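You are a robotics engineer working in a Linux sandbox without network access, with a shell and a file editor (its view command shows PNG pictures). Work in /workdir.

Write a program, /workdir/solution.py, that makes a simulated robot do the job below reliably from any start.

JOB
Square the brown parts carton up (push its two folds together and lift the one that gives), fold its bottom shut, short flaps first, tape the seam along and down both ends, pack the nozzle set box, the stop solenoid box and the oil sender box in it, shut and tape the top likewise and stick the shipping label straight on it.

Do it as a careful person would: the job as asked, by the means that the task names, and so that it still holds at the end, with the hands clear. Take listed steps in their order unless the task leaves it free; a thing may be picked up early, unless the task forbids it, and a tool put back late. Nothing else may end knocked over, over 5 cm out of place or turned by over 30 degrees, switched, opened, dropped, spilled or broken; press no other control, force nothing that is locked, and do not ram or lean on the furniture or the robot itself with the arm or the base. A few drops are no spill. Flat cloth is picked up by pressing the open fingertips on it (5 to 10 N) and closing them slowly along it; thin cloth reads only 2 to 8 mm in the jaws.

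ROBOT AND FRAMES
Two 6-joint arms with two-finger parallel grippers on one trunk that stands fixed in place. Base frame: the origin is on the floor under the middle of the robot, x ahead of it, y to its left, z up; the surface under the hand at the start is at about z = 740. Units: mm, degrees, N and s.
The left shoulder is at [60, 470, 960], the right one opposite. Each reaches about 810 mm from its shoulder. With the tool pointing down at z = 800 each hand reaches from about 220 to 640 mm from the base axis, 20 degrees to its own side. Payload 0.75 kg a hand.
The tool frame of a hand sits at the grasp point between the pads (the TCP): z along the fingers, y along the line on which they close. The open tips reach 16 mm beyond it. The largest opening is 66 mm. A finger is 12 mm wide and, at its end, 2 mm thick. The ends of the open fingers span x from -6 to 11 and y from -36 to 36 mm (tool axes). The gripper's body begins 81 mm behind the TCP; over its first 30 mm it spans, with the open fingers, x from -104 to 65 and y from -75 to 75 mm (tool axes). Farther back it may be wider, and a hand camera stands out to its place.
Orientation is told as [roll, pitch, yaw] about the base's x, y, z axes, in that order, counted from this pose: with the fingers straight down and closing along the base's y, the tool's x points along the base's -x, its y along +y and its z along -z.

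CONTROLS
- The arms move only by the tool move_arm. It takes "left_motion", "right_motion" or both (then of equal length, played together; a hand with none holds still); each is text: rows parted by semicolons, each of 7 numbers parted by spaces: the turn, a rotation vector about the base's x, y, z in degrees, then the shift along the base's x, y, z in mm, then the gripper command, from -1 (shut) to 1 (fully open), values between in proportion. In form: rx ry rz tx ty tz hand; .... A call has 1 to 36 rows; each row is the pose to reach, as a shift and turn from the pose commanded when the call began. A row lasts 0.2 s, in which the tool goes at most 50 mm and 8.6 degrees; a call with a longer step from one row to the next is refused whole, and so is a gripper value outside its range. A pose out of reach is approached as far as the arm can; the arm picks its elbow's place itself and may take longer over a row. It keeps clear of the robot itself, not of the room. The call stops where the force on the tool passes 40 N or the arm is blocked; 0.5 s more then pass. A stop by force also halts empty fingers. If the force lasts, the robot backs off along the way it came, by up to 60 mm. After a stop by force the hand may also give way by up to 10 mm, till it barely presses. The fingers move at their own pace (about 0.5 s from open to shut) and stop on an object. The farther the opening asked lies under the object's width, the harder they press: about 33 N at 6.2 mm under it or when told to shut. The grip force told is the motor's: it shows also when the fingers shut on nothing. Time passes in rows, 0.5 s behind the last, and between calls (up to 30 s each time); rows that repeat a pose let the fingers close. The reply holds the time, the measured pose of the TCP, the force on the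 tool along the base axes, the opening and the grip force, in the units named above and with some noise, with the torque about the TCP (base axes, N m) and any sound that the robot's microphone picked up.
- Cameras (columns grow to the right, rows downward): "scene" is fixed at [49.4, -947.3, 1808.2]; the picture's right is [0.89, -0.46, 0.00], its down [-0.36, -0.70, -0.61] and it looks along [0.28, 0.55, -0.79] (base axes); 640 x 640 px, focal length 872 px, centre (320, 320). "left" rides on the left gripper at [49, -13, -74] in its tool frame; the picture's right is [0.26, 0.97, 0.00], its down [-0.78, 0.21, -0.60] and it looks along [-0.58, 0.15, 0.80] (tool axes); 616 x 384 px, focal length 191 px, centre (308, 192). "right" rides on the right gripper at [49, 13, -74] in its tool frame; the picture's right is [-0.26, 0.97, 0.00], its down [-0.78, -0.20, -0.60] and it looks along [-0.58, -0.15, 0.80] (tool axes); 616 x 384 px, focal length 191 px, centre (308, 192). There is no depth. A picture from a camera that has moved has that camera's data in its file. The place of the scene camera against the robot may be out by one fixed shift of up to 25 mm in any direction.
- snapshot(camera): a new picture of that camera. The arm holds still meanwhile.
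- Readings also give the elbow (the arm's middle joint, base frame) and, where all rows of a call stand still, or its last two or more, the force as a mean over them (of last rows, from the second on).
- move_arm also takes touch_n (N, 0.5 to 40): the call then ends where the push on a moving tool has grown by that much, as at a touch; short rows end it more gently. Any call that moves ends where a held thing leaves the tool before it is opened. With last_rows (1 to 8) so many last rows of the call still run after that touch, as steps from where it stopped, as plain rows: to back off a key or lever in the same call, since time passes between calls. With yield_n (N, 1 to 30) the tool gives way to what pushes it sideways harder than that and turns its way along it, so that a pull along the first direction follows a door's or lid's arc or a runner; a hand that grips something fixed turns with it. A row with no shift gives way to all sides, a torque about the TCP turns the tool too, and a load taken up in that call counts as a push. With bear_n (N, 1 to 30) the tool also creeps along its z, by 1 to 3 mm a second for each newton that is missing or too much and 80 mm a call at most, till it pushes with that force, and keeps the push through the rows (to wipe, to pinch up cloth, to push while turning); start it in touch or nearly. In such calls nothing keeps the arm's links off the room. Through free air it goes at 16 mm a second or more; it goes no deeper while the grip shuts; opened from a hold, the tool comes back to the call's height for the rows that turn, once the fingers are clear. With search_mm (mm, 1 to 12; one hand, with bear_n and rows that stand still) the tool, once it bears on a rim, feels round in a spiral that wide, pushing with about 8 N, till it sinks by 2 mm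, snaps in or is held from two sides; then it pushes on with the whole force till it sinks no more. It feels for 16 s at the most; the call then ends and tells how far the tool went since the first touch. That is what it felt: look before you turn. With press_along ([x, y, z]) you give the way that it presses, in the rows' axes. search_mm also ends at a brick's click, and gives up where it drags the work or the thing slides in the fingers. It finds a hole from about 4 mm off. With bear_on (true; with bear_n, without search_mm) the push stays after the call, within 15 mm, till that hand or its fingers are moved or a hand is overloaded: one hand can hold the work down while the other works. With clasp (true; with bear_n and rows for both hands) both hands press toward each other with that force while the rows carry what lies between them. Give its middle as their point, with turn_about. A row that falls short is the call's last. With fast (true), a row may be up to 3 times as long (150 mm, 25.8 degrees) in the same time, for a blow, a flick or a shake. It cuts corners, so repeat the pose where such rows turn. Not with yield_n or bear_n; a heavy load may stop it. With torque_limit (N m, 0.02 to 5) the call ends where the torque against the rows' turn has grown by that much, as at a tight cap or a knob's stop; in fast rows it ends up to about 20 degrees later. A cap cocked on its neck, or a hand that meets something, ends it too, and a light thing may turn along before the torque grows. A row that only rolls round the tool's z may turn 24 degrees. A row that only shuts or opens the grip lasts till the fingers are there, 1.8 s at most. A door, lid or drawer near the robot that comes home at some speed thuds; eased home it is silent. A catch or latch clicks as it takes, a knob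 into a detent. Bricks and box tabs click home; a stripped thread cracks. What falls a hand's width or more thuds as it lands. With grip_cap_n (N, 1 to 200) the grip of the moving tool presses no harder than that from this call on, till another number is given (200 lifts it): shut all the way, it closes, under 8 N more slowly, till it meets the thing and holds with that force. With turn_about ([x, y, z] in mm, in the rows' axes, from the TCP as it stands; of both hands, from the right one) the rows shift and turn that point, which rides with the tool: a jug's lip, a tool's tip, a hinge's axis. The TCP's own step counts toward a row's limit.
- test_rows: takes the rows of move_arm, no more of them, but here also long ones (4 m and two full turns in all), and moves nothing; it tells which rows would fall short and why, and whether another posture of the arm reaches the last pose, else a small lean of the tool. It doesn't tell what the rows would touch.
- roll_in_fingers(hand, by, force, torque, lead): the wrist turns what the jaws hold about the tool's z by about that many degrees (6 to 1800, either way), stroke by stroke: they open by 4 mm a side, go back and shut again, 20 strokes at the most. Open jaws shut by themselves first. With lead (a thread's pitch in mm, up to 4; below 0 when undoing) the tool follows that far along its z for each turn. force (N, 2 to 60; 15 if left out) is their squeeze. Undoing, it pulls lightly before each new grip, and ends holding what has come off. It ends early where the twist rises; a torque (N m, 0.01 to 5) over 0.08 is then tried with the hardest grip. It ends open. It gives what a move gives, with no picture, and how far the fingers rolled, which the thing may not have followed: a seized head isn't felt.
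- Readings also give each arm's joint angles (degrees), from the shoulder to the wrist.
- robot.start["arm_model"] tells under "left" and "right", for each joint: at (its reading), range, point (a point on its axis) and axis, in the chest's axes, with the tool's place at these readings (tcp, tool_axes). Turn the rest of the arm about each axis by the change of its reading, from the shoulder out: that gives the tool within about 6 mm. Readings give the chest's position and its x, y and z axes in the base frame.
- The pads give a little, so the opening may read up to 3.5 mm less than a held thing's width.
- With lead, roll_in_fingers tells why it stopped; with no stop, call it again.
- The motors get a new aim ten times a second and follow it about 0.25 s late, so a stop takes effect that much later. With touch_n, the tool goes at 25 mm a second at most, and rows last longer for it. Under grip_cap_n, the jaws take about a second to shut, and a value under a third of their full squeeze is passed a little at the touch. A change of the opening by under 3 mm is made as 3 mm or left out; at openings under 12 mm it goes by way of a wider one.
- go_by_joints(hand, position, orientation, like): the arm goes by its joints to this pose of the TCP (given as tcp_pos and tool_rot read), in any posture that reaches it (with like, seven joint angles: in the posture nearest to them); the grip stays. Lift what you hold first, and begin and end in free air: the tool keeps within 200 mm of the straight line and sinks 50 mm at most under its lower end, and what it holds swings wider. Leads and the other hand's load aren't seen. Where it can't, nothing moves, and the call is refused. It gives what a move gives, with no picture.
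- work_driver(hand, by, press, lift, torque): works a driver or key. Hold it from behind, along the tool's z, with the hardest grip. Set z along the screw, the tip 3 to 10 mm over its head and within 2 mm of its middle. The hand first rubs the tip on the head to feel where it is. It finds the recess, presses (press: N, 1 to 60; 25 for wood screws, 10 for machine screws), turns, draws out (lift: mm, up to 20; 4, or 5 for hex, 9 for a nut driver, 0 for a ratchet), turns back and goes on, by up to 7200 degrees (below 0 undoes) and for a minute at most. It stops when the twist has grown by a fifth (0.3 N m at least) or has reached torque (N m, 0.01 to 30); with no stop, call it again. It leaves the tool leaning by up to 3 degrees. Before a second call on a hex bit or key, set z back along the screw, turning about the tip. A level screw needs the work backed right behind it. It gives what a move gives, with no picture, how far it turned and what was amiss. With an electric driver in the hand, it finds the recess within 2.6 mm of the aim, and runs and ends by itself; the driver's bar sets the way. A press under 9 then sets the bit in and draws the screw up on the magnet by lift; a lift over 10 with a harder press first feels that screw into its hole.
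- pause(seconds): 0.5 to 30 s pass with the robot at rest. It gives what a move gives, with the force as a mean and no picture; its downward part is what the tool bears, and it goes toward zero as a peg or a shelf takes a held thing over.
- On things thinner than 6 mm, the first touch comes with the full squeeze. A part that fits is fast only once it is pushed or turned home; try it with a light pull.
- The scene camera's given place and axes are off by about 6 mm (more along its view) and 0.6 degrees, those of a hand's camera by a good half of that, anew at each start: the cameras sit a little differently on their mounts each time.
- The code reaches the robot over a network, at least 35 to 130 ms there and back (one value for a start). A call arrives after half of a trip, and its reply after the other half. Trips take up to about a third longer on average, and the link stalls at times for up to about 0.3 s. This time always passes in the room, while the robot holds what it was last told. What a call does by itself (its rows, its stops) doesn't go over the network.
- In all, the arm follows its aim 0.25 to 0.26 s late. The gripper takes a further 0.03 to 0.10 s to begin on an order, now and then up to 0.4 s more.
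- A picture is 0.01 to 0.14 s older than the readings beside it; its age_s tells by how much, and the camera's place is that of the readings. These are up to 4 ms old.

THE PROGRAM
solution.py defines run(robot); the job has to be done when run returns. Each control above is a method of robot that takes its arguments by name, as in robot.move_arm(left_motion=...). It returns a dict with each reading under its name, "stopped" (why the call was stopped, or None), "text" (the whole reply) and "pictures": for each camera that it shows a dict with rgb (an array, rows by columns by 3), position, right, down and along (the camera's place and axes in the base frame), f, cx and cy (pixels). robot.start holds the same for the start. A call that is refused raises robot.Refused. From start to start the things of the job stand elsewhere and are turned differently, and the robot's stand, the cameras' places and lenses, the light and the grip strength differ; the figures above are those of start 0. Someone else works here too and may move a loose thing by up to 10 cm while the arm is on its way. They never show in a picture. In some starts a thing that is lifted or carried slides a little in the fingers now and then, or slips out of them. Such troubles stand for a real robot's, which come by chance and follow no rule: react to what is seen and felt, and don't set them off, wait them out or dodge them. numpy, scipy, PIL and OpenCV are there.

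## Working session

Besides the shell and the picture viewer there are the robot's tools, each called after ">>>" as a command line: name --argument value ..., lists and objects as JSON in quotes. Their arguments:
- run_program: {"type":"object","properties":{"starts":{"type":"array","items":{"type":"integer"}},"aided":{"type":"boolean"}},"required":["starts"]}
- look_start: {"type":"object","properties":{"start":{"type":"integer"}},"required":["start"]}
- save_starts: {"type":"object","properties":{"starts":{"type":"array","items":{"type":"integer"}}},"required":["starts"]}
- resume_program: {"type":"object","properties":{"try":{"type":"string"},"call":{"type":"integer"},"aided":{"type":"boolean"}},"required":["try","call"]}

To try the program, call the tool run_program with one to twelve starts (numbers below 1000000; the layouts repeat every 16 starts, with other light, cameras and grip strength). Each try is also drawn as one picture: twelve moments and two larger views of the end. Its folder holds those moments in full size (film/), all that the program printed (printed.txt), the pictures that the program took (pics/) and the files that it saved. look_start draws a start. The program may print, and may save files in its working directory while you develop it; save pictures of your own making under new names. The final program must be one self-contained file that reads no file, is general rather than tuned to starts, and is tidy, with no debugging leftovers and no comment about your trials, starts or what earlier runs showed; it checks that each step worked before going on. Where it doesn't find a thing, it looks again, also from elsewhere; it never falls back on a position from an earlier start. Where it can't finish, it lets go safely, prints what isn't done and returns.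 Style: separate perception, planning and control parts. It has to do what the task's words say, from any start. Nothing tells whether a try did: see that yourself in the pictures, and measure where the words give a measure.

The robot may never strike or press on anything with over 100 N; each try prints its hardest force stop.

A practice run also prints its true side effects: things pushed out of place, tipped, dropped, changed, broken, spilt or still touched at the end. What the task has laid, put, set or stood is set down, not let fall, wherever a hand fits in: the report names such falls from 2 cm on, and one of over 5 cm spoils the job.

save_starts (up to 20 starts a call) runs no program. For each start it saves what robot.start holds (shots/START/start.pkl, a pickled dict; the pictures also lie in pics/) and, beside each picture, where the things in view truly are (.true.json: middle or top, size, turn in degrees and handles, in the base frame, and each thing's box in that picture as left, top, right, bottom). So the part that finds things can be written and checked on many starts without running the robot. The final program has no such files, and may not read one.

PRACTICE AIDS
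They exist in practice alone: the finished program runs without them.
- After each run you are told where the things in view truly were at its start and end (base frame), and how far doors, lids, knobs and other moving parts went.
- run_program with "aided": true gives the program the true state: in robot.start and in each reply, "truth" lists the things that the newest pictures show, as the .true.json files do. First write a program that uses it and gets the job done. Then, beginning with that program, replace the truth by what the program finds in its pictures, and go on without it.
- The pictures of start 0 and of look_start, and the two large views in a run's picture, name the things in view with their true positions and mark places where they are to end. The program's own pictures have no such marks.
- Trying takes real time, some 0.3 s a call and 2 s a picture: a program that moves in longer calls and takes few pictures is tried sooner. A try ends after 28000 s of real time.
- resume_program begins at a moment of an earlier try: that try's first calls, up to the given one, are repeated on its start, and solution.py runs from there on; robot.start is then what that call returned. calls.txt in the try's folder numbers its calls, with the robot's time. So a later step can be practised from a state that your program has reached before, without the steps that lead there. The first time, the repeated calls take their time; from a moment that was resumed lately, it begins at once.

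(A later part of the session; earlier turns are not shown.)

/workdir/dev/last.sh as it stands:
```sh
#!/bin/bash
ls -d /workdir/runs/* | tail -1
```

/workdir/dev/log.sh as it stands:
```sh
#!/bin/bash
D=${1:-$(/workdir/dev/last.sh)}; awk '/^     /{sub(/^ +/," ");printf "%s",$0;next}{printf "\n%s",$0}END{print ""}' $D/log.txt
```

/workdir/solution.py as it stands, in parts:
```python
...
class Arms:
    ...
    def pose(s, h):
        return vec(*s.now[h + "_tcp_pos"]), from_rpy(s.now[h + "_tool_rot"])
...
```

View /workdir/runs/024_start2/film.png

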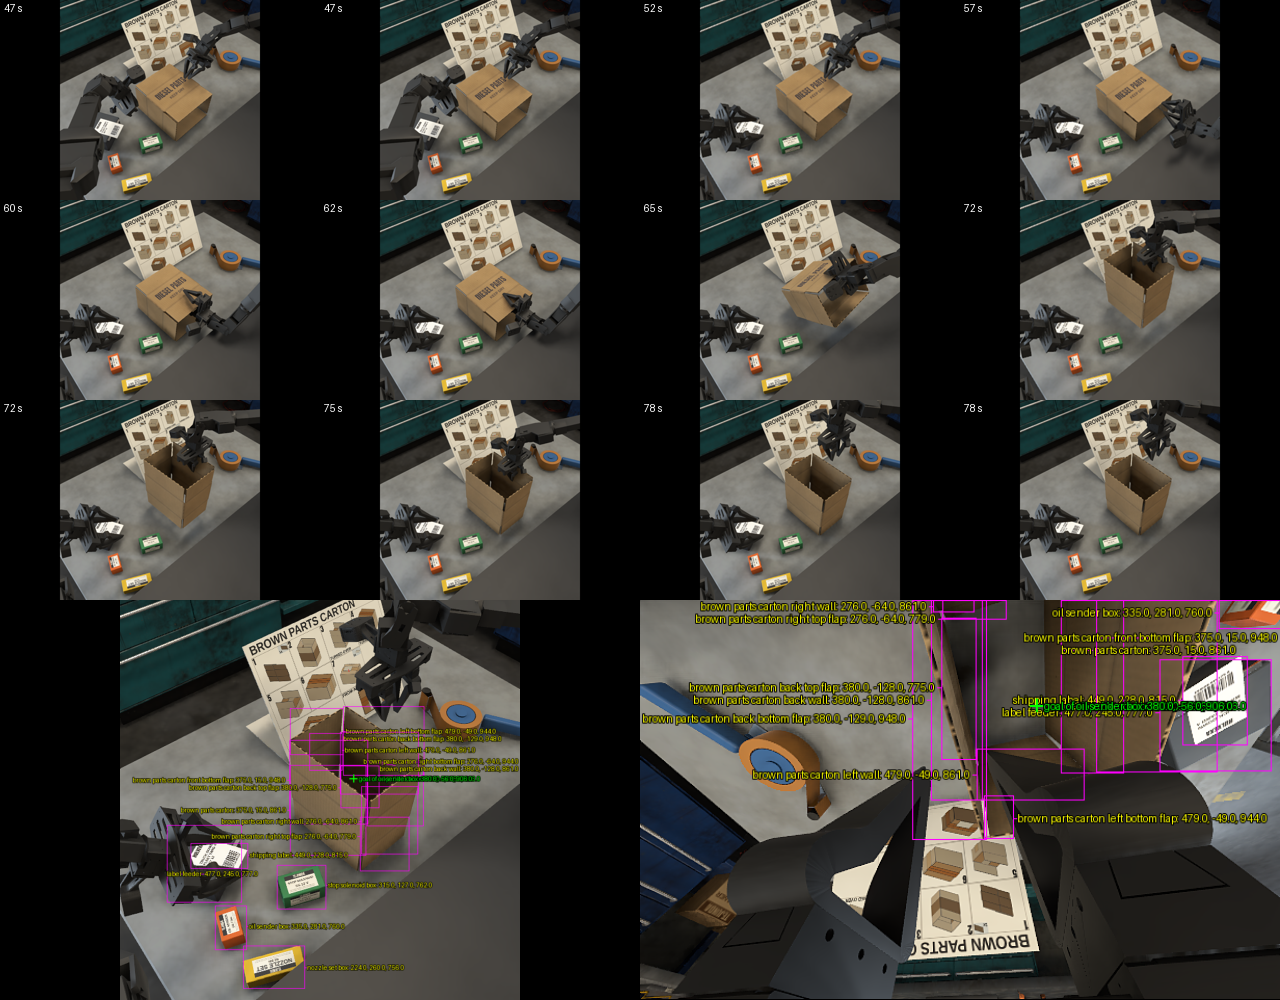

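```bash
cd /workdir; tail -n +240 runs/024_start2/solution.py; cat runs/024_start2/log.txt; tail -n 25 runs/026_start2/solution.py
```

```text
#2  t=57.1 |l p331,248,1001 e1,-2,1 er2 F4,-1,-1 w66 |r p240,-80,900 e-1,-2,14 er3 F1,1,1 w49
#5 in t=59.9 |l p331,249,1001 e1,-1,1 er2 F4,-1,-1 w66 |r p338,-73,888 e-2,-4,11 er3 F-1,-4,2 w49
     CARTON(390,-56,742)y-87t0 bbf=-1.1 bw=89.5 ftf=1.2 lbf=1.3 lw=90.5
#7 grip t=61.8 |l p331,249,1001 e1,-1,1 er2 F2,-1,0 w66 |r p339,-72,888 e-1,-3,11 er3 F-2,-3,3 w3
     CARTON(390,-57,744)y-87t1 bbf=-1.1 bw=90.4 ftf=1.2 lbf=1.3 lw=89.6
#9  t=64.7 |l p331,249,1001 e1,-1,1 er2 F3,-0,-1 w66 |r p349,-74,1003 e-2,-1,-7 er4 F0,-0,-4 w3
     CARTON(305,-74,855)y-84t38 bbf=-1.1 bw=92.5 lbf=1.3 lw=87.5 rw=87.5
{'name': 'brown parts carton', 'centre': [305.0, -74.0, 855.0], 'size': [200.0, 101.0, 4.0], 'yaw': -84.0, 'tilt': 38, 'foot_top_z': [814.0, 897.0]}
#11  t=71.5 |l p330,249,1002 e0,-1,2 er2 F2,0,-2 w66 |r p370,-131,977 e0,1,-3 er2 F6,7,0 w3
     CARTON(373,14,917)y-176t89 bbf=-1.1 bw=92.5 lbf=1.3 lw=87.5 rw=87.5
{'name': 'brown parts carton', 'centre': [373.0, 14.0, 917.0], 'size': [200.0, 101.0, 4.0], 'yaw': -176.0, 'tilt': 89, 'foot_top_z': [864.0, 969.0]}
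#13  t=75.4 |l p330,249,1002 e0,-1,2 er2 F2,-1,-1 w66 |r p369,-133,926 e-1,-1,14 er2 F1,1,2 w3
     CARTON(374,14,870)y-176t90 bbf=-1.1 bw=92.5 lbf=1.3 lw=87.5 rw=87.5
{'name': 'brown parts carton', 'centre': [374.0, 14.0, 870.0], 'size': [200.0, 101.0, 4.0], 'yaw': -176.0, 'tilt': 90, 'foot_top_z': [819.0, 921.0]}
#16  t=78.4 |l p330,249,1002 e0,-1,2 er2 F2,-0,-1 w66 |r p372,-130,1045 e2,2,-5 er1 F-1,-1,-2 w33
     CARTON(375,15,861)y-176t90 bbf=-1.1 bw=92.3 lbf=1.3 lw=87.7 rw=87.7
{'name': 'brown parts carton', 'centre': [375.0, 15.0, 861.0], 'size': [200.0, 101.0, 4.0], 'yaw': -176.0, 'tilt': 90, 'foot_top_z': [811.0, 912.0]}
    a.go(left=(q.P(0,75,48),R,.4),step=10); a.go(left=(None,None,-1),hold=3); a.show('pinch'); a.state()
    a.go(left=[q.hold(t,dz=-6) for t in (15,25,35)],step=6); a.show('bent'); a.state()
    for sg in (-1,1):
        a.go(right=[F(sg,-25,110),F(sg,-25,42)])
        a.go(right=[F(sg,25,40),F(sg,40,15),F(sg,35,-15)],step=10); a.show(); a.state()
        a.go(right=F(sg,34,-45),step=5); a.show(); a.state()
        a.go(right=[F(sg,34,-20),F(sg,34,120)],step=20); a.state()
def pusher(q,d,half,s_,h,t,g):
    si,k=sc(t); z=-d*si-Z*k; x=-d*k+Z*si
    R=np.column_stack([x,np.cross(z,x),z])
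    return tip(q.o+d*(half-s_)+Z*h,R,g)
def both(a,q,d,half,pts,t,g,**kw):
    return a.go(right=[pusher(q,d,half,s_,h,t,g) for s_,h in pts],left=[pusher(q,-d,half,s_,h,t,g) for s_,h in pts],**kw)
def run(robot):
    a=Arms(robot); a.grip['right']=-1; q=Sq((390,-56),-87); R0=tool_axes(q.v,-Z); Rp=lambda d:turn(-q.u,d)@R0
    w=St((350,-30),-35,912); R2=turn(Z,-35)@TOOL_DOWN
    a.go(right=[(q.P(15,-54,200),R0),(q.P(15,-40,270),Rp(35)),(q.P(15,0,270),Rp(90)),(w.P(-15,-72,60),R2)],step=25,rot=6)
    a.go(right=(w.P(-15,-72,-12),R2),step=5,hold=2); a.show()
    a.go(right=(None,None,0),hold=3); a.go(right=(w.P(-15,-72,140),R2)); T=a.state()
    f,b=T['carton']['centre'],T['carton back wall']['centre']; w=St((vec(*f)+b)/2,wrap(T['carton']['yaw'],180),910); print(w.o,w.e)
    jgo(a,right=pusher(w,w.e,102,-25,105,12,.5),left=pusher(w,-w.e,102,-25,105,12,.5)); a.show()
    both(a,w,w.e,102,[(-22,40)],12,.5); a.show()
    for pts in ([(0,42)],[(12,42)],[(28,32)],[(36,10)],[(33,-12)],[(30,-34)]):
        both(a,w,w.e,102,pts,12,.5,step=6); a.show(); a.state()
    both(a,w,w.e,102,[(28,20),(0,120)],12,.5,step=20); a.state()
```

```bash
cd /workdir; mkdir -p src; cat > src/geo.py <<'EOF'
import math

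import cv2
import numpy as np
from scipy.optimize import least_squares
from scipy.spatial.transform import Rotation

# ======================================================================================
# Geometry
# ======================================================================================

X, Y, Z = np.eye(3)
TOOL_DOWN = np.diag([-1.0, 1.0, -1.0])


def vec(*values):
    return np.array(values, float)


def norm(v):
    return float(np.linalg.norm(v))


def unit(v):
    return np.asarray(v, float) / norm(v)


def sin(degrees):
    return math.sin(math.radians(degrees))


def cos(degrees):
    return math.cos(math.radians(degrees))


def heading(v):
    return math.degrees(math.atan2(v[1], v[0]))


def wrap(angle, period=360.0):
    return (angle + period / 2) % period - period / 2


def from_rotvec(w):
    return cv2.Rodrigues(np.radians(w))[0]


def rotvec(R):
    return Rotation.from_matrix(R).as_rotvec(degrees=True)


def turn(axis, degrees):
    return from_rotvec(unit(axis) * degrees)


def from_rpy(rpy):
    return Rotation.from_euler("xyz", rpy, degrees=True).as_matrix() @ TOOL_DOWN


def tool_axes(fingers, closing):
    """The tool's orientation with its z along `fingers` and its y as near as can be to `closing`."""
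    z = unit(fingers)
    y = unit(closing - np.dot(closing, z) * z)
    return np.column_stack([np.cross(y, z), y, z])


class Frame:
    """A level frame: an origin and a heading."""

    def __init__(self, origin, yaw):
        self.origin, self.yaw = np.array(origin, float), yaw
        self.R = turn(Z, yaw)
        self.x, self.y = self.R[:, 0], self.R[:, 1]

    def at(self, x, y, z=0.0):
        return self.origin + self.R @ vec(x, y, z)

    def local(self, points):
        return (points - self.origin) @ self.R


# ======================================================================================
# Arm model (poses are those of the point between the fingertips)
# ======================================================================================

HANDS = ("left", "right")
SHOULDER = {"left": vec(60, 470, 960), "right": vec(60, -470, 960)}
MIRROR = {"left": -1, "right": 1}
UPPER_ARM, FOREARM, ELBOW_BEND = 305.9, 300.0, 11.31
TIP = 16.0
WRIST_TO_TIP = 199.8 + TIP
JOINT_RANGE = np.array([[-175, 175], [-104, 70], [2, 178], [-175, 175], [-105, 126], [-175, 175]], float)
FULL_OPENING = 66.0


def reach_left(hand, p, R):
    """How much farther the wrist could go from the shoulder."""
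    return UPPER_ARM + FOREARM - norm(p - WRIST_TO_TIP * R[:, 2] - SHOULDER[hand])


def inverse_kinematics(hand, p, R, flipped=False):
    def corner(a, b, opposite):
        return math.acos(max(-1.0, min(1.0, (a * a + b * b - opposite * opposite) / (2 * a * b))))

    w = p - WRIST_TO_TIP * R[:, 2] - SHOULDER[hand]
    q1 = math.atan2(w[1], w[0])
    bend = math.radians(ELBOW_BEND)
    q2 = math.atan2(math.hypot(w[0], w[1]), w[2]) - corner(UPPER_ARM, norm(w), FOREARM) - bend
    q3 = math.pi - corner(UPPER_ARM, FOREARM, norm(w)) + bend
    M = (turn(Z, math.degrees(q1)) @ turn(Y, math.degrees(q2 + q3))).T @ R
    s, m = -1 if flipped else 1, MIRROR[hand]
    q4 = math.atan2(s * M[1, 2], s * M[0, 2])
    q5 = s * math.acos(max(-1.0, min(1.0, M[2, 2])))
    q6 = math.atan2(s * M[2, 1], -s * M[2, 0])
    return np.degrees([m * q1, q2, q3, m * q4, q5, m * q6])


def nearest_joints(hand, p, R, near):
    options = [near + wrap(inverse_kinematics(hand, p, R, flipped) - near) for flipped in (False, True)]
    return min(options, key=lambda q: np.abs(q - near).sum())


def forward_kinematics(hand, q):
    m = MIRROR[hand]
    R = turn(Z, m * q[0]) @ turn(Y, q[1])
    elbow = SHOULDER[hand] + R @ vec(sin(ELBOW_BEND), 0, cos(ELBOW_BEND)) * UPPER_ARM
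    R = R @ turn(Y, q[2])
    wrist = elbow + R[:, 2] * FOREARM
    R = R @ turn(Z, m * q[3]) @ turn(Y, q[4]) @ turn(Z, m * q[5])
    return wrist + R[:, 2] * WRIST_TO_TIP, R


def joint_give(q):
    """Per joint: how far it sags off its command, and how far friction lets it trail (degrees)."""
    lever = abs(UPPER_ARM * sin(q[1] + ELBOW_BEND) + FOREARM * sin(q[1] + q[2])) / 400
    return vec(0, 1.15 * lever, 0.4, 0, -0.13, 0), vec(0.22, 0.35 + 0.7 * lever, 0.55, 0.25, 0.3, 0.27)
EOF
cat > src/ctl.py <<'EOF'


# ======================================================================================
# Control
# ======================================================================================

ROWS_PER_CALL, ROW_SHIFT, ROW_TURN = 36, 49.0, 8.4


def between(a, b, share):
    """The pose that lies a share of the way from pose a to pose b."""
    return a[0] + (b[0] - a[0]) * share, from_rotvec(rotvec(b[1] @ a[1].T) * share) @ a[1]


def steps_needed(a, b, shift, angle):
    return max(1, math.ceil(norm(b[0] - a[0]) / shift), math.ceil(norm(rotvec(b[1] @ a[1].T)) / angle))


class Arm:
    """One arm: what it reads, where it is meant to be, and the command that brings it there."""

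    def __init__(self, name, reply):
        self.name = name
        self.read(reply)
        self.opening = min(FULL_OPENING, self.width)
        self.lead = vec(0, 0.1, 0.1, 0, 0, 0)
        self.rebase()

    def read(self, reply):
        self.R = from_rpy(reply[self.name + "_tool_rot"])
        self.p = vec(*reply[self.name + "_tcp_pos"]) + TIP * self.R[:, 2]
        self.force = vec(*reply[self.name + "_ft_force"])
        self.width = reply[self.name + "_gripper_width"]
        angles = reply[self.name + "_joint angles"]
        self.joints = nearest_joints(self.name, self.p, self.R, vec(*angles[:2], *angles[3:]))

    def command_for(self, q, lead):
        sag, trail = joint_give(q)
        return forward_kinematics(self.name, q - sag + trail * lead)

    def rebase(self):
        """In free air: takes the pose as read for the goal, and infers the command from it."""
        self.goal, self.goal_joints = (self.p, self.R), self.joints
        self.command = self.command_for(self.joints, self.lead)

    def halted(self):
        """After a stop the robot commands the pose at which it stands."""
        sag, trail = joint_give(self.joints)
        self.lead = np.clip(sag / trail, -1, 1)
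        self.goal, self.goal_joints = (self.p, self.R), self.joints
        self.command = self.goal

    def aim(self, pose):
        """The command for the next goal: each joint is led by as much as friction holds it back."""
        q = nearest_joints(self.name, *pose, self.goal_joints)
        self.lead = np.clip(self.lead + (q - self.goal_joints) / 0.12, -1, 1)
        self.goal, self.goal_joints = pose, q
        return self.command_for(q, self.lead)

    def lag(self):
        return self.goal[0] - self.p


class Rig:
    """Both arms and the cameras. A waypoint is (position, orientation, opening); None keeps a part."""

    def __init__(self, robot):
        self.robot, self.reply = robot, robot.start
        self.arms = {name: Arm(name, robot.start) for name in HANDS}
        self.left, self.right = self.arms["left"], self.arms["right"]

    def take(self, reply):
        self.reply = reply
        for arm in self.arms.values():
            if arm.name + "_tcp_pos" in reply:
                arm.read(reply)

    def move(self, left=None, right=None, step=40.0, swing=7.0, dwell=0, free=False, **options):
        """Straight moves through waypoints, `step` mm and `swing` degrees a row. False if stopped."""
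        routes = {name: route if isinstance(route, list) else [route]
                  for name, route in (("left", left), ("right", right)) if route is not None}
        last = {name: (*self.arms[name].goal, self.arms[name].opening) for name in routes}
        paths = {name: [] for name in routes}
        for i in range(max(map(len, routes.values()))):
            ends = {}
            for name, route in routes.items():
                given = (*route[min(i, len(route) - 1)], None, None)
                ends[name] = tuple(old if new is None else new for new, old in zip(given, last[name]))
            n = max(steps_needed(last[name], ends[name], step, swing) for name in routes)
            for name, end in ends.items():
                paths[name] += [(*between(last[name], end, k / n), end[2]) for k in range(1, n + 1)]
            last = ends
        return self.follow({name: path + path[-1:] * dwell for name, path in paths.items()}, free, **options)

    def travel(self, left=None, right=None):
        """A move through free air in which every joint turns evenly."""
        ends = {name: end for name, end in (("left", left), ("right", right)) if end is not None}
        lines, n = {}, 1
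        for name, end in ends.items():
            first = self.arms[name].goal_joints
            lines[name] = first, inverse_kinematics(name, end[0], end[1]) - first
            poses = [forward_kinematics(name, first + lines[name][1] * k / 12) for k in range(13)]
            n = max(n, *(steps_needed(a, b, 44 / 12, 7.6 / 12) for a, b in zip(poses, poses[1:])))
        return self.follow({name: [(*forward_kinematics(name, first + change * k / n), ends[name][2])
                                   for k in range(1, n + 1)] for name, (first, change) in lines.items()}, True)

    def settle(self, tolerance=1.5, **poses):
        """In free air: corrects until the hands read the given poses."""
        for _ in range(3):
            if all(norm(self.arms[name].p - pose[0]) < tolerance for name, pose in poses.items()):
                return
            self.move(free=True, **poses)

    def follow(self, paths, free, **options):
        rows = {name: [] for name in paths}
        last = {name: self.arms[name].command for name in paths}
        for i in range(max(map(len, paths.values()))):
            aims = {name: self.arms[name].aim(path[i][:2]) for name, path in paths.items()}
            n = max(steps_needed(last[name], aims[name], ROW_SHIFT, ROW_TURN) for name in paths)
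            for name, aim in aims.items():
                rows[name] += [(*between(last[name], aim, k / n), paths[name][i][2]) for k in range(1, n + 1)]
            last = aims
        for first in range(0, max(map(len, rows.values())), ROWS_PER_CALL):
            if not self.send({name: part[first:first + ROWS_PER_CALL] for name, part in rows.items()}, options):
                return False
        if free:
            for name in paths:
                self.arms[name].rebase()
        return True

    def send(self, rows, options):
        motions = {}
        for name, part in rows.items():
            p0, R0 = self.arms[name].command
            motions[name + "_motion"] = ";".join(
                " ".join("%.3f" % v for v in (*rotvec(R @ R0.T), *(p - p0 - TIP * (R - R0)[:, 2]),
                                              2 * opening / FULL_OPENING - 1)) for p, R, opening in part)
        self.take(self.robot.move_arm(**motions, **options))
        done = not self.reply["stopped"] and "out of reach" not in self.reply["text"]
        for name, part in rows.items():
            arm = self.arms[name]
            arm.command, arm.opening = part[-1][:2], part[-1][2]
            if not done:
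                arm.halted()
        return done
EOF
cat > src/dev.py <<'EOF'

# ---- dev only
np.set_printoptions(precision=1,suppress=True,linewidth=150)
_LOG=open('log.txt','w')
def log(*a):
    _LOG.write(' '.join(str(x) for x in a)+'\n'); _LOG.flush()
def fm(v,k=0): return ','.join('%.*f'%(k,x) for x in v)
_N=[0]
_send0=Rig.send
def _send(s,rows,options):
    ok=_send0(s,rows,options); _N[0]+=1
    if not ok: log('  STOP#%d'%_N[0],str(s.reply['stopped'])[:70],[l[:160] for l in s.reply['text'].split('\n') if 'out of reach' in l])
    snd=[l for l in s.reply['text'].split('\n') if 'sound' in l.lower() or 'heard' in l.lower()]
    if snd: log('  SND#%d'%_N[0],snd)
    return ok
Rig.send=_send
_aim0=Arm.aim; _W={}
def _aim(s,pose):
    c=_aim0(s,pose); q=s.goal_joints; sl=reach_left(s.name,*pose)
    if (sl<8 or (q<JOINT_RANGE[:,0]+2).any() or (q>JOINT_RANGE[:,1]-2).any()) and _W.get(s.name)!=_N[0]:
        _W[s.name]=_N[0]; log('  IKWARN#%d'%_N[0],s.name,q.round(),round(sl))
    return c
Arm.aim=_aim
def show(r,tag='',hands='lr'):
    o='#%d %s'%(_N[0],tag)
    for a in r.arms.values():
        if a.name[0] in hands: o+=' |%s p%s e%s F%s w%.0f'%(a.name[0],fm(a.p),fm(-a.lag()),fm(a.force),a.width)
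    log(o)
def snap(r,cam):
    _N[0]+=1; rep=r.robot.snapshot(camera=cam); r.take(rep); return rep
def truth(r,cam='scene'):
    rep=snap(r,cam) if cam else r.reply
    return {t['name'].replace('brown parts ',''):t for t in rep['truth']}
def state(r,cam='scene',watch=('carton',)):
    T=truth(r,cam); o=[]
    for n,t in T.items():
        if 'now' in t and ('flap' in n and abs(t['now'])>2 or 'left wall' in n): o.append('%s=%.0f'%(''.join(w[0] for w in n.split()[1:]),t['now']))
    for n in watch:
        if n in T: o.append('%s(%d,%d,%d)y%dt%d'%(n.split()[-1].upper(),*T[n]['centre'],T[n]['yaw'],T[n]['tilt']))
    log('    ',' '.join(sorted(o))); return T
def true_frame(r,h,T=None):
    """standing carton from truth"""
    T=T or truth(r)
    for cam in ('left','right'):
        if 'carton' in T and 'carton back wall' in T: break
        T={**truth(r,cam),**T}
    c=(vec(*T['carton']['centre'])+T['carton back wall']['centre'])/2
    return Frame((c[0],c[1],h),wrap(T['carton']['yaw'],180))
EOF
cat > dev/mk.sh <<'EOF'
#!/bin/bash
# build an experiment: stdin is appended to the libs
cd /workdir; cat src/geo.py src/ctl.py src/dev.py "$@" - > solution.py; python3 -m py_compile solution.py
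EOF
cat > dev/e1.py <<'EOF'
def pusher(f,d,half,s_,h,t,w):
    z=-d*sin(t)-Z*cos(t); x=-d*cos(t)+Z*sin(t)
    return (f.origin+d*(half-s_)+Z*h,np.column_stack([x,np.cross(z,x),z]),w)
def both(r,f,d,half,pts,t,w,**kw):
    return r.move(right=[pusher(f,d,half,s_,h,t,w) for s_,h in pts],left=[pusher(f,-d,half,s_,h,t,w) for s_,h in pts],**kw)
EOF
dev/mk.sh dev/e1.py <<'EOF'
def run(robot):
    r=Rig(robot); r.right.opening=0
    q=Frame((390,-56,740),-87); R0=tool_axes(q.y,-Z); Rp=lambda d:turn(-q.x,d)@R0
    tp=lambda p,R:(p+16*R[:,2],R)
    w=Frame((350,-20,912),-70); R2=turn(Z,-70)@TOOL_DOWN
    r.move(right=[tp(q.at(15,-54,200),R0),tp(q.at(15,-40,270),Rp(35)),tp(q.at(15,0,270),Rp(90)),tp(w.at(-15,-72,60),R2)],step=25,swing=6); show(r)
    r.move(right=tp(w.at(-15,-72,-2),R2),step=5,dwell=2); show(r)
    r.move(right=(None,None,33),dwell=3); r.move(right=tp(w.at(-15,-72,140),R2),free=True); T=state(r)
    w=true_frame(r,910,T); log(w.origin,w.yaw)
    r.travel(right=pusher(w,w.x,102,-25,105,12,50),left=pusher(w,-w.x,102,-25,105,12,50)); show(r)
    both(r,w,w.x,102,[(-22,45)],12,50); show(r)
    for pts in ([(0,45)],[(14,45)],[(30,35)],[(40,10)],[(36,-12)],[(30,-34)]):
        both(r,w,w.x,102,pts,12,50,step=6); show(r); state(r)
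    both(r,w,w.x,102,[(30,20),(20,110)],12,50,step=20); state(r)
EOF
```

```text
(no output)
```

>>> resume_program --try "024_start2" --call 43 --aided true

```text
start 2: the program ran to its end; ended at 94 s after 22 calls; force stops 0; side effects: none; picture: runs/028_start2/film.png
truly, at the start (base frame, mm): brown parts carton middle [390.0, -63.0, 742.0], turned -94.0 degrees; nozzle set box middle [224.0, 260.0, 756.0], turned 66.0 degrees; brown parts carton inside top [346.0, -60.0, 813.0], turned -94.0 degrees; stop solenoid box middle [317.0, 104.0, 762.0], turned -113.0 degrees; oil sender box middle [335.0, 281.0, 760.0], turned -20.0 degrees; shipping label middle [449.0, 228.0, 815.0], turned -58.0 degrees; label feeder middle [477.0, 245.0, 777.0], turned -58.0 degrees; brown parts carton left bottom flap middle [310.0, -28.0, 748.0], turned to 0.0 degrees (shut 90.0, open 0.0); brown parts carton front bottom flap middle [304.0, -57.0, 742.0], turned to 0.0 degrees (shut 90.0, open 0.0); brown parts carton back bottom flap middle [294.0, -197.0, 751.0], turned to 0.0 degrees (shut 90.0, open 0.0); brown parts carton left wall middle [393.0, -33.0, 748.0], turned to 2.0 degrees (shut 90.0, open 0.0); brown parts carton back wall middle [381.0, -203.0, 751.0], turned to 178.0 degrees (shut 90.0, open 0.0); brown parts carton left top flap middle [475.0, -39.0, 748.0], turned to 0.0 degrees (shut 90.0, open 0.0); brown parts carton front top flap middle [477.0, -70.0, 742.0], turned to 0.0 degrees (shut 90.0, open 0.0); brown parts carton back top flap middle [467.0, -209.0, 751.0], turned to 0.0 degrees (shut 90.0, open 0.0)
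truly, at the end (base frame, mm): brown parts carton middle [451.0, -42.0, 861.0], turned 116.0 degrees; nozzle set box middle [224.0, 260.0, 756.0], turned 66.0 degrees; brown parts carton inside top [386.0, -73.0, 906.0], turned 116.0 degrees; stop solenoid box middle [315.0, 127.0, 762.0], turned -112.0 degrees; oil sender box middle [335.0, 281.0, 760.0], turned -20.0 degrees; shipping label middle [449.0, 228.0, 815.0], turned -58.0 degrees; brown parts carton right bottom flap middle [339.0, 26.0, 944.0], turned to -1.4 degrees (shut 90.0, open 0.0); brown parts carton front bottom flap middle [451.0, -42.0, 948.0], turned to -0.5 degrees (shut 90.0, open 0.0); brown parts carton left bottom flap middle [421.0, -142.0, 940.0], turned to 28.6 degrees (shut 90.0, open 0.0); brown parts carton back bottom flap middle [315.0, -91.0, 948.0], turned to -1.4 degrees (shut 90.0, open 0.0); brown parts carton right wall middle [339.0, 25.0, 861.0], turned to 83.8 degrees (shut 90.0, open 0.0); brown parts carton back wall middle [315.0, -91.0, 861.0], turned to 96.2 degrees (shut 90.0, open 0.0); brown parts carton left wall middle [427.0, -159.0, 861.0], turned to 83.8 degrees (shut 90.0, open 0.0); brown parts carton right top flap middle [337.0, 31.0, 780.0], turned to -9.4 degrees (shut 90.0, open 0.0); brown parts carton front top flap middle [450.0, -43.0, 775.0], turned to 1.1 degrees (shut 90.0, open 0.0); brown parts carton left top flap middle [427.0, -159.0, 779.0], turned to -0.0 degrees (shut 90.0, open 0.0)
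truly, parts that move: brown parts carton left bottom flap turns from 90 (shut) to 0 (open) degrees: 0 at the start, 0 to 43.6 on the way, 28.6 at the end; brown parts carton front bottom flap turns from 90 (shut) to 0 (open) degrees: 0 at the start, -6.7 to 0.1 on the way, -0.5 at the end; brown parts carton back bottom flap turns from 90 (shut) to 0 (open) degrees: 0 at the start, -1.4 to 5.9 on the way, -1.4 at the end; brown parts carton left wall turns from 90 (shut) to 0 (open) degrees: 2 at the start, 2 to 89.6 on the way, 83.8 at the end; brown parts carton back wall turns from 90 (shut) to 0 (open) degrees: 178 at the start, 90.4 to 178 on the way, 96.2 at the end; brown parts carton left top flap turns from 90 (shut) to 0 (open) degrees: 0 at the start, 0 to 0 on the way, -0 at the end; brown parts carton front top flap turns from 90 (shut) to 0 (open) degrees: 0 at the start, -0.8 to 1.3 on the way, 1.1 at the end; brown parts carton back top flap turns from 90 (shut) to 0 (open) degrees: 0 at the start, -6.1 to 1.5 on the way, 0.6 at the end
```

```bash
cd /workdir; dev/log.sh
```

```text
#2  |l p327,236,993 e0,0,1 F2,0,0 w66 |r p277,-31,953 e-1,-0,-3 F2,4,-1 w3
#3  |l p327,236,993 e0,0,1 F2,-0,-1 w66 |r p279,-24,920 e2,7,26 F-2,-1,34 w3 CARTON(429,11,879)y115t93 lw=78
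[359.  -5. 910.] -65.0
#7  |l p307,109,1019 e-0,-0,-0 F-3,5,-2 w50 |r p414,-123,1017 e-0,-0,-0 F7,6,2 w50
#8  |l p303,108,954 e-4,0,-1 F1,-0,2 w50 |r p414,-116,974 e2,2,19 F4,-2,26 w50
#9  |l p314,90,954 e-2,2,-1 F-3,5,-2 w50 |r p406,-96,974 e4,1,19 F-3,-6,14 w50 CARTON(430,11,879)y115t92 lbf=20 lw=78
#11  |l p322,78,959 e-0,3,4 F-5,10,4 w50 |r p401,-85,964 e5,-1,9 F-3,-6,7 w50 CARTON(432,2,883)y113t93 fbf=-7 lbf=44 lw=80
#13  |l p330,61,948 e1,1,3 F-4,6,2 w50 |r p394,-69,947 e4,1,2 F-2,-2,1 w50 CARTON(438,-7,878)y114t91 lbf=29 lw=86 rtf=-5
#15  |l p331,47,925 e-2,-4,5 F-0,1,0 w50 |r p386,-61,919 e0,1,-1 F1,1,2 w50 CARTON(445,-35,868)y113t90 lbf=29 lw=84 rtf=-9
#17  |l p329,55,895 e-2,-0,-3 F0,-1,2 w50 |r p386,-63,900 e-1,2,2 F5,5,15 w50 CARTON(448,-41,861)y116t90 lbf=29 lw=84 rtf=-9
#19  |l p331,56,881 e2,-4,5 F3,-5,12 w50 |r p393,-61,894 e4,9,18 F2,6,18 w50 CARTON(450,-40,861)y116t90 lbf=29 lw=84 rtf=-9 CARTON(451,-42,861)y116t90 lbf=29 lw=84 rtf=-9
```

```bash
cd /workdir; sed -i 's/w=Frame((350,-20,912),-70); R2=turn(Z,-70)/w=Frame((360,-70,912),-70); R2=turn(Z,-70)/' solution.py; grep -n "Frame((360" solution.py
```

```text
339:    w=Frame((360,-70,912),-70); R2=turn(Z,-70)@TOOL_DOWN
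```

>>> resume_program --try "024_start2" --call 43 --aided true

```text
start 2: the program ran to its end; ended at 94 s after 22 calls; force stops 1, the hardest at 40 N; side effects: none; picture: runs/029_start2/film.png
truly, at the start (base frame, mm): brown parts carton middle [390.0, -63.0, 742.0], turned -94.0 degrees; nozzle set box middle [224.0, 260.0, 756.0], turned 66.0 degrees; brown parts carton inside top [346.0, -60.0, 813.0], turned -94.0 degrees; stop solenoid box middle [317.0, 104.0, 762.0], turned -113.0 degrees; oil sender box middle [335.0, 281.0, 760.0], turned -20.0 degrees; shipping label middle [449.0, 228.0, 815.0], turned -58.0 degrees; label feeder middle [477.0, 245.0, 777.0], turned -58.0 degrees; brown parts carton left bottom flap middle [310.0, -28.0, 748.0], turned to 0.0 degrees (shut 90.0, open 0.0); brown parts carton front bottom flap middle [304.0, -57.0, 742.0], turned to 0.0 degrees (shut 90.0, open 0.0); brown parts carton back bottom flap middle [294.0, -197.0, 751.0], turned to 0.0 degrees (shut 90.0, open 0.0); brown parts carton left wall middle [393.0, -33.0, 748.0], turned to 2.0 degrees (shut 90.0, open 0.0); brown parts carton back wall middle [381.0, -203.0, 751.0], turned to 178.0 degrees (shut 90.0, open 0.0); brown parts carton left top flap middle [475.0, -39.0, 748.0], turned to 0.0 degrees (shut 90.0, open 0.0); brown parts carton front top flap middle [477.0, -70.0, 742.0], turned to 0.0 degrees (shut 90.0, open 0.0); brown parts carton back top flap middle [467.0, -209.0, 751.0], turned to 0.0 degrees (shut 90.0, open 0.0)
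truly, at the end (base frame, mm): brown parts carton middle [420.0, -28.0, 861.0], turned 115.0 degrees; nozzle set box middle [224.0, 260.0, 756.0], turned 66.0 degrees; brown parts carton inside top [355.0, -58.0, 906.0], turned 115.0 degrees; stop solenoid box middle [315.0, 127.0, 762.0], turned -112.0 degrees; oil sender box middle [335.0, 281.0, 760.0], turned -20.0 degrees; shipping label middle [449.0, 228.0, 815.0], turned -58.0 degrees; brown parts carton right bottom flap middle [324.0, 7.0, 927.0], turned to 58.9 degrees (shut 90.0, open 0.0); brown parts carton left bottom flap middle [385.0, -123.0, 928.0], turned to 56.3 degrees (shut 90.0, open 0.0); brown parts carton front bottom flap middle [420.0, -28.0, 948.0], turned to 0.1 degrees (shut 90.0, open 0.0); brown parts carton back bottom flap middle [289.0, -87.0, 948.0], turned to -0.6 degrees (shut 90.0, open 0.0); brown parts carton right wall middle [311.0, 35.0, 861.0], turned to 89.5 degrees (shut 90.0, open 0.0); brown parts carton left wall middle [397.0, -150.0, 861.0], turned to 89.5 degrees (shut 90.0, open 0.0); brown parts carton back wall middle [289.0, -87.0, 861.0], turned to 90.5 degrees (shut 90.0, open 0.0); brown parts carton right top flap middle [311.0, 35.0, 779.0], turned to -0.0 degrees (shut 90.0, open 0.0); brown parts carton left top flap middle [397.0, -150.0, 779.0], turned to 0.0 degrees (shut 90.0, open 0.0); brown parts carton front top flap middle [419.0, -28.0, 775.0], turned to 0.2 degrees (shut 90.0, open 0.0)
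truly, parts that move: brown parts carton left bottom flap turns from 90 (shut) to 0 (open) degrees: 0 at the start, 0 to 106.1 on the way, 56.3 at the end; brown parts carton front bottom flap turns from 90 (shut) to 0 (open) degrees: 0 at the start, 0 to 0.1 on the way, 0.1 at the end; brown parts carton back bottom flap turns from 90 (shut) to 0 (open) degrees: 0 at the start, -1.1 to 0 on the way, -0.6 at the end; brown parts carton left wall turns from 90 (shut) to 0 (open) degrees: 2 at the start, 2 to 89.9 on the way, 89.5 at the end; brown parts carton back wall turns from 90 (shut) to 0 (open) degrees: 178 at the start, 90.1 to 178 on the way, 90.5 at the end; brown parts carton left top flap turns from 90 (shut) to 0 (open) degrees: 0 at the start, 0 to 0 on the way, 0 at the end; brown parts carton front top flap turns from 90 (shut) to 0 (open) degrees: 0 at the start, -0.3 to 1.2 on the way, 0.2 at the end; brown parts carton back top flap turns from 90 (shut) to 0 (open) degrees: 0 at the start, -2.3 to 2.2 on the way, 1.6 at the end
```

```bash
cd /workdir; dev/log.sh
```

```text
#2  |l p327,236,993 e0,0,1 F2,0,0 w66 |r p287,-81,952 e-0,-1,-4 F4,6,0 w3
#3  |l p327,236,993 e0,0,1 F2,-0,-1 w66 |r p288,-75,902 e1,5,8 F1,3,20 w3 CARTON(424,-29,861)y114t90 lw=88
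[357.  -55.5 910. ] -66.0
#7  |l p307,59,1019 e-0,-0,-0 F-3,6,-2 w50 |r p410,-175,1021 e-0,-0,-0 F5,4,1 w50
#8  |l p304,59,955 e-2,1,-0 F1,-0,2 w50 |r p407,-169,952 e-0,0,-3 F2,-0,2 w50
#9  |l p312,41,954 e-3,4,-1 F-5,9,-1 w50 |r p404,-151,953 e6,-2,-2 F-4,-8,-1 w50 CARTON(424,-27,861)y114t90 lbf=10 lw=88 rbf=12
#11  |l p320,28,955 e-1,3,0 F-5,10,0 w50 |r p401,-140,955 e8,-4,-0 F-2,-8,0 w50 CARTON(423,-28,861)y115t90 lbf=23 lw=88 rbf=27
#13  |l p326,13,946 e-1,3,1 F-4,10,-0 w50 |r p394,-126,946 e8,-5,1 F-1,-7,2 w50 CARTON(423,-27,861)y115t90 lbf=43 lw=89 rbf=47
#15  |l p330,1,924 e-2,-1,4 F-4,7,4 w50 |r p386,-113,922 e4,-0,2 F4,-1,5 w49 CARTON(421,-27,861)y115t90 lbf=76 lw=89 rbf=78
#17  |l p329,1,906 e-1,-4,8 F3,-4,17 w50 |r p383,-112,901 e-1,3,3 F2,4,11 w50 CARTON(418,-26,861)y115t90 btf=2 lbf=106 lw=90 rbf=106
  STOP#19 stopped in row 4 (right hand): the force on the tool passed its limit  []
#19  |l p329,2,902 e-0,-0,-0 F-1,3,5 w50 |r p387,-111,904 e-0,-0,-0 F-2,-1,1 w49 CARTON(419,-27,861)y115t90 lbf=102 lw=90 rbf=112
  IKWARN#20 left [ 59.  28.  76.   2.  63. 173.] 93 CARTON(420,-28,861)y115t90 lbf=56 lw=90 rbf=59
```

```bash
cd /workdir; tail -3 runs/029_start2/calls.txt; dev/mk.sh dev/e1.py <<'EOF'
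def run(robot):
    r=Rig(robot); w=Frame((354.5,-57.5,910),-65)
    r.move(right=pusher(w,w.x,102,40,70,0,30),left=pusher(w,-w.x,102,40,70,0,30),free=True)
    for pts in ([(45,10)],[(47,-8)],[(47,-15)],[(46,-22)],[(44,-30)]):
        ok=both(r,w,w.x,102,pts,0,30,step=6); show(r); state(r)
        if not ok: break
    both(r,w,w.x,102,[(45,60)],0,30,step=20); state(r)
    robot.pause(seconds=5); state(r)
    both(r,w,w.x,102,[(45,10),(47,-14)],0,30,step=6); state(r)
    robot.pause(seconds=20); state(r)
    both(r,w,w.x,102,[(45,60)],0,30,step=20); state(r)
    robot.pause(seconds=20); state(r)
EOF
```

```text
63 92.0 s snapshot
64 93.9 s move_arm
65 94.0 s snapshot
```

>>> resume_program --try "029_start2" --call 65 --aided true

```text
start 2: the program ran to its end; ended at 156 s after 23 calls; force stops 1, the hardest at 40 N; side effects: none; picture: runs/030_start2/film.png
truly, at the start (base frame, mm): brown parts carton middle [390.0, -63.0, 742.0], turned -94.0 degrees; nozzle set box middle [224.0, 260.0, 756.0], turned 66.0 degrees; brown parts carton inside top [346.0, -60.0, 813.0], turned -94.0 degrees; stop solenoid box middle [317.0, 104.0, 762.0], turned -113.0 degrees; oil sender box middle [335.0, 281.0, 760.0], turned -20.0 degrees; shipping label middle [449.0, 228.0, 815.0], turned -58.0 degrees; label feeder middle [477.0, 245.0, 777.0], turned -58.0 degrees; brown parts carton left bottom flap middle [310.0, -28.0, 748.0], turned to 0.0 degrees (shut 90.0, open 0.0); brown parts carton front bottom flap middle [304.0, -57.0, 742.0], turned to 0.0 degrees (shut 90.0, open 0.0); brown parts carton back bottom flap middle [294.0, -197.0, 751.0], turned to 0.0 degrees (shut 90.0, open 0.0); brown parts carton left wall middle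 [393.0, -33.0, 748.0], turned to 2.0 degrees (shut 90.0, open 0.0); brown parts carton back wall middle [381.0, -203.0, 751.0], turned to 178.0 degrees (shut 90.0, open 0.0); brown parts carton left top flap middle [475.0, -39.0, 748.0], turned to 0.0 degrees (shut 90.0, open 0.0); brown parts carton front top flap middle [477.0, -70.0, 742.0], turned to 0.0 degrees (shut 90.0, open 0.0); brown parts carton back top flap middle [467.0, -209.0, 751.0], turned to 0.0 degrees (shut 90.0, open 0.0)
truly, at the end (base frame, mm): brown parts carton middle [419.0, -28.0, 861.0], turned 114.0 degrees; nozzle set box middle [224.0, 260.0, 756.0], turned 66.0 degrees; brown parts carton inside top [354.0, -58.0, 906.0], turned 114.0 degrees; stop solenoid box middle [315.0, 127.0, 762.0], turned -112.0 degrees; oil sender box middle [335.0, 281.0, 760.0], turned -20.0 degrees; shipping label middle [449.0, 228.0, 815.0], turned -58.0 degrees; brown parts carton left bottom flap middle [382.0, -121.0, 922.0], turned to 67.9 degrees (shut 90.0, open 0.0); brown parts carton right bottom flap middle [325.0, 6.0, 926.0], turned to 59.6 degrees (shut 90.0, open 0.0); brown parts carton front bottom flap middle [419.0, -29.0, 948.0], turned to 0.8 degrees (shut 90.0, open 0.0); brown parts carton back bottom flap middle [288.0, -89.0, 948.0], turned to -0.9 degrees (shut 90.0, open 0.0); brown parts carton left wall middle [396.0, -151.0, 861.0], turned to 90.5 degrees (shut 90.0, open 0.0); brown parts carton right wall middle [312.0, 34.0, 861.0], turned to 90.5 degrees (shut 90.0, open 0.0); brown parts carton back wall middle [289.0, -89.0, 861.0], turned to 89.5 degrees (shut 90.0, open 0.0); brown parts carton left top flap middle [396.0, -151.0, 779.0], turned to -0.0 degrees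 (shut 90.0, open 0.0); brown parts carton right top flap middle [312.0, 34.0, 779.0], turned to -0.0 degrees (shut 90.0, open 0.0); brown parts carton front top flap middle [419.0, -29.0, 775.0], turned to 0.9 degrees (shut 90.0, open 0.0)
truly, parts that move: brown parts carton left bottom flap turns from 90 (shut) to 0 (open) degrees: 0 at the start, 0 to 119.5 on the way, 67.9 at the end; brown parts carton front bottom flap turns from 90 (shut) to 0 (open) degrees: 0 at the start, 0 to 1 on the way, 0.8 at the end; brown parts carton back bottom flap turns from 90 (shut) to 0 (open) degrees: 0 at the start, -1.1 to 0 on the way, -0.9 at the end; brown parts carton left wall turns from 90 (shut) to 0 (open) degrees: 2 at the start, 2 to 90.9 on the way, 90.5 at the end; brown parts carton back wall turns from 90 (shut) to 0 (open) degrees: 178 at the start, 89.1 to 178 on the way, 89.5 at the end; brown parts carton left top flap turns from 90 (shut) to 0 (open) degrees: 0 at the start, 0 to 0 on the way, -0 at the end; brown parts carton front top flap turns from 90 (shut) to 0 (open) degrees: 0 at the start, -0.3 to 1.9 on the way, 0.9 at the end; brown parts carton back top flap turns from 90 (shut) to 0 (open) degrees: 0 at the start, -2.3 to 2.2 on the way, 0.7 at the end
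```

```bash
cd /workdir; dev/log.sh
```

```text
  IKWARN#0 left [ 60.  32.  50.   0.  91. 174.] 34
  IKWARN#1 left [ 60.  41.  37.  -0. 100. 175.] 16
#2  |l p331,-4,925 e0,2,5 F-4,8,9 w30 |r p387,-117,917 e8,-8,-3 F4,-7,1 w30 CARTON(420,-28,861)y115t90 lbf=82 lw=89 rbf=79
  IKWARN#3 left [ 60.  43.  49.  -0.  88. 175.] 32
#4  |l p332,-6,909 e0,2,7 F-5,9,10 w30 |r p387,-117,900 e10,-10,-2 F6,-11,2 w30 CARTON(420,-28,861)y115t90 lbf=107 lw=89 rbf=97
  IKWARN#5 left [ 60.  44.  51.  -0.  86. 175.] 35
#6  |l p332,-6,903 e1,2,8 F-4,10,13 w30 |r p389,-117,894 e11,-10,-1 F6,-13,2 w30 CARTON(421,-28,861)y115t90 lbf=117 lw=89 rbf=105
  IKWARN#7 left [ 60.  44.  52.  -0.  85. 175.] 38
#8  |l p333,-7,901 e2,-0,13 F2,-2,16 w30 |r p391,-114,892 e13,-6,4 F7,-6,12 w30 CARTON(422,-27,861)y115t90 lbf=119 lw=89 rbf=106
  IKWARN#9 left [ 60.  43.  54.  -0.  83. 175.] 41
#10  |l p333,-8,901 e3,-3,21 F6,-9,11 w30 |r p391,-112,890 e12,-1,10 F5,-1,17 w30 CARTON(422,-26,861)y115t90 lbf=120 lw=89 rbf=106
  IKWARN#11 left [ 60.  43.  52.  -0.  85. 175.] 38 CARTON(418,-26,861)y114t90 lbf=67 lw=91 rbf=60 CARTON(418,-26,861)y114t90 lbf=67 lw=91 rbf=60
  IKWARN#14 left [ 60.  44.  38.  -0.  99. 175.] 16 CARTON(419,-26,861)y114t90 lbf=115 lw=91 rbf=99 CARTON(420,-26,861)y114t90 lbf=116 lw=91 rbf=100
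  IKWARN#17 left [ 60.  43.  48.  -0.  89. 175.] 31 CARTON(419,-28,861)y114t90 lbf=68 lw=90 rbf=60 CARTON(419,-28,861)y114t90 lbf=68 lw=90 rbf=60
```

```bash
cd /workdir; tail -1 runs/030_start2/calls.txt; dev/mk.sh dev/e1.py <<'EOF'
def run(robot):
    r=Rig(robot); w=Frame((354,-58.5,910),-65.5)
    D=lambda f:f.R@TOOL_DOWN
    r.move(right=(w.at(0,-40,100),None),left=(w.at(-150,0,120),None),free=True)
    r.travel(right=(w.at(0,-72,100),D(w),40),left=(vec(300,200,1020),turn(Z,-30)@TOOL_DOWN,66))
    r.move(right=(w.at(0,-72,35),D(w),40),step=15,free=True); r.move(right=(None,None,0),dwell=3)
    F=[Frame(w.origin+(vec(345,-70,910)-w.origin)*k,w.yaw+(-30-w.yaw)*k) for k in np.linspace(0,1,6)]
    r.move(right=[(f.at(0,-72,37),D(f)) for f in F],step=10,swing=4); show(r)
    r.move(right=(None,None,40),dwell=3); r.move(right=(F[-1].at(0,-72,100),None),free=True)
    w=true_frame(r,910,state(r)); log(w.origin,w.yaw)
    def P(sg,s_,h,t=0): 
        R=tool_axes(-sg*w.y*sin(t)-Z*cos(t),w.x*sg)
        return (w.at(0,sg*(72-s_),h),R,50)
    log([ (inverse_kinematics(h,*P(sg,-25,95)[:2]).round(),reach_left(h,*P(sg,-25,95)[:2])) for h,sg in (('left',1),('right',-1))])
    r.travel(left=P(1,-25,95),right=P(-1,-25,95))
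    r.move(left=P(1,-25,50,12),right=P(-1,-25,50,12),free=True)
    for s_,h in ((0,50),(12,50),(24,45),(35,30),(42,15),(45,0)):
        ok=r.move(left=P(1,s_,h,12),right=P(-1,s_,h,12),step=6); show(r); state(r)
        if not ok: break
    r.move(left=P(1,30,80,12),right=P(-1,30,80,12),step=15); state(r)
EOF
```

```text
88 156.3 s snapshot
```

>>> resume_program --try "030_start2" --call 88 --aided true

```text
start 2: the program ran to its end; ended at 181 s after 18 calls; force stops 0; side effects: none; picture: runs/031_start2/film.png
truly, at the start (base frame, mm): brown parts carton middle [390.0, -63.0, 742.0], turned -94.0 degrees; nozzle set box middle [224.0, 260.0, 756.0], turned 66.0 degrees; brown parts carton inside top [346.0, -60.0, 813.0], turned -94.0 degrees; stop solenoid box middle [317.0, 104.0, 762.0], turned -113.0 degrees; oil sender box middle [335.0, 281.0, 760.0], turned -20.0 degrees; shipping label middle [449.0, 228.0, 815.0], turned -58.0 degrees; label feeder middle [477.0, 245.0, 777.0], turned -58.0 degrees; brown parts carton left bottom flap middle [310.0, -28.0, 748.0], turned to 0.0 degrees (shut 90.0, open 0.0); brown parts carton front bottom flap middle [304.0, -57.0, 742.0], turned to 0.0 degrees (shut 90.0, open 0.0); brown parts carton back bottom flap middle [294.0, -197.0, 751.0], turned to 0.0 degrees (shut 90.0, open 0.0); brown parts carton left wall middle [393.0, -33.0, 748.0], turned to 2.0 degrees (shut 90.0, open 0.0); brown parts carton back wall middle [381.0, -203.0, 751.0], turned to 178.0 degrees (shut 90.0, open 0.0); brown parts carton left top flap middle [475.0, -39.0, 748.0], turned to 0.0 degrees (shut 90.0, open 0.0); brown parts carton front top flap middle [477.0, -70.0, 742.0], turned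 to 0.0 degrees (shut 90.0, open 0.0); brown parts carton back top flap middle [467.0, -209.0, 751.0], turned to 0.0 degrees (shut 90.0, open 0.0)
truly, at the end (base frame, mm): brown parts carton middle [365.0, -20.0, 861.0], turned 154.0 degrees; nozzle set box middle [224.0, 260.0, 756.0], turned 66.0 degrees; brown parts carton inside top [333.0, -84.0, 906.0], turned 154.0 degrees; stop solenoid box middle [315.0, 127.0, 762.0], turned -112.0 degrees; oil sender box middle [335.0, 281.0, 760.0], turned -20.0 degrees; shipping label middle [449.0, 228.0, 815.0], turned -58.0 degrees; brown parts carton front bottom flap middle [365.0, -20.0, 948.0], turned to 1.5 degrees (shut 90.0, open 0.0); brown parts carton back bottom flap middle [296.0, -145.0, 948.0], turned to 1.4 degrees (shut 90.0, open 0.0); brown parts carton left bottom flap middle [393.0, -112.0, 922.0], turned to 67.6 degrees (shut 90.0, open 0.0); brown parts carton right bottom flap middle [266.0, -52.0, 926.0], turned to 59.4 degrees (shut 90.0, open 0.0); brown parts carton back wall middle [296.0, -146.0, 861.0], turned to 92.4 degrees (shut 90.0, open 0.0); brown parts carton left wall middle [422.0, -128.0, 861.0], turned to 87.6 degrees (shut 90.0, open 0.0); brown parts carton right wall middle [239.0, -37.0, 861.0], turned to 87.6 degrees (shut 90.0, open 0.0); brown parts carton front top flap middle [365.0, -20.0, 775.0], turned to 0.3 degrees (shut 90.0, open 0.0); brown parts carton left top flap middle [422.0, -128.0, 779.0], turned to -0.0 degrees (shut 90.0, open 0.0); brown parts carton back top flap middle [296.0, -146.0, 775.0], turned to 0.2 degrees (shut 90.0, open 0.0)
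truly, parts that move: brown parts carton left bottom flap turns from 90 (shut) to 0 (open) degrees: 0 at the start, 0 to 119.5 on the way, 67.6 at the end; brown parts carton front bottom flap turns from 90 (shut) to 0 (open) degrees: 0 at the start, 0 to 1.5 on the way, 1.5 at the end; brown parts carton back bottom flap turns from 90 (shut) to 0 (open) degrees: 0 at the start, -1.7 to 1.4 on the way, 1.4 at the end; brown parts carton left wall turns from 90 (shut) to 0 (open) degrees: 2 at the start, 2 to 90.9 on the way, 87.6 at the end; brown parts carton back wall turns from 90 (shut) to 0 (open) degrees: 178 at the start, 89.1 to 178 on the way, 92.4 at the end; brown parts carton left top flap turns from 90 (shut) to 0 (open) degrees: 0 at the start, 0 to 0 on the way, -0 at the end; brown parts carton front top flap turns from 90 (shut) to 0 (open) degrees: 0 at the start, 0 to 1.9 on the way, 0.3 at the end; brown parts carton back top flap turns from 90 (shut) to 0 (open) degrees: 0 at the start, 0 to 0.8 on the way, 0.2 at the end
```

```bash
cd /workdir; dev/log.sh
```

```text
  IKWARN#0 left [ 60.  33.  51.  -0.  95. 175.] 35
#5  |l p299,202,1019 e0,1,0 F1,-1,0 w66 |r p309,-134,946 e-0,-1,-1 F4,6,-0 w2 CARTON(380,-11,861)y153t90 lbf=68 lw=88 rbf=60
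[345.5 -74.  910. ] -27.0
[(array([ 54.,  54.,  11.,  -0., 115., -63.]), -15.375942937058085), (array([ 52.,   7.,  89.,   0.,  84., -11.]), 134.56568873391092)]
  IKWARN#8 left [ 53.  46.  24.   0. 110. -50.] 4
#11  |l p405,8,947 e26,18,-13 F4,30,2 w50 |r p314,-145,957 e1,-7,-3 F-13,-28,-6 w50 CARTON(386,-10,861)y154t90 lbf=68 lw=88 rbf=59
  IKWARN#12 left [ 54.  49.  29.  11.  96. -62.] 7
#13  |l p419,12,947 e46,33,-13 F2,38,3 w50 |r p325,-139,957 e7,-11,-3 F-10,-37,-6 w50 CARTON(396,-3,861)y154t90 lbf=68 lw=88 rbf=59
  IKWARN#14 left [ 54.  50.  27.  11.  97. -61.] 6
  STOP#15 stopped in row 3 (left hand): the arm was blocked (hand on the other a []
#15  |l p426,14,936 e-0,-0,-0 F0,-1,-2 w50 |r p331,-134,954 e-0,-0,-0 F2,2,-0 w50 CARTON(401,2,861)y153t90 lbf=68 lw=88 rbf=59
  IKWARN#16 left [ 49.  56.  19.  10. 102. -64.] 1
  STOP#17 None ['left hand out of reach, approached as far as the arm can: row 7 (row 7: the arm is stretched; short by 7.0 mm and 0.0 degrees)'] CARTON(365,-20,861)y154t90 lbf=68 lw=88 rbf=59
```

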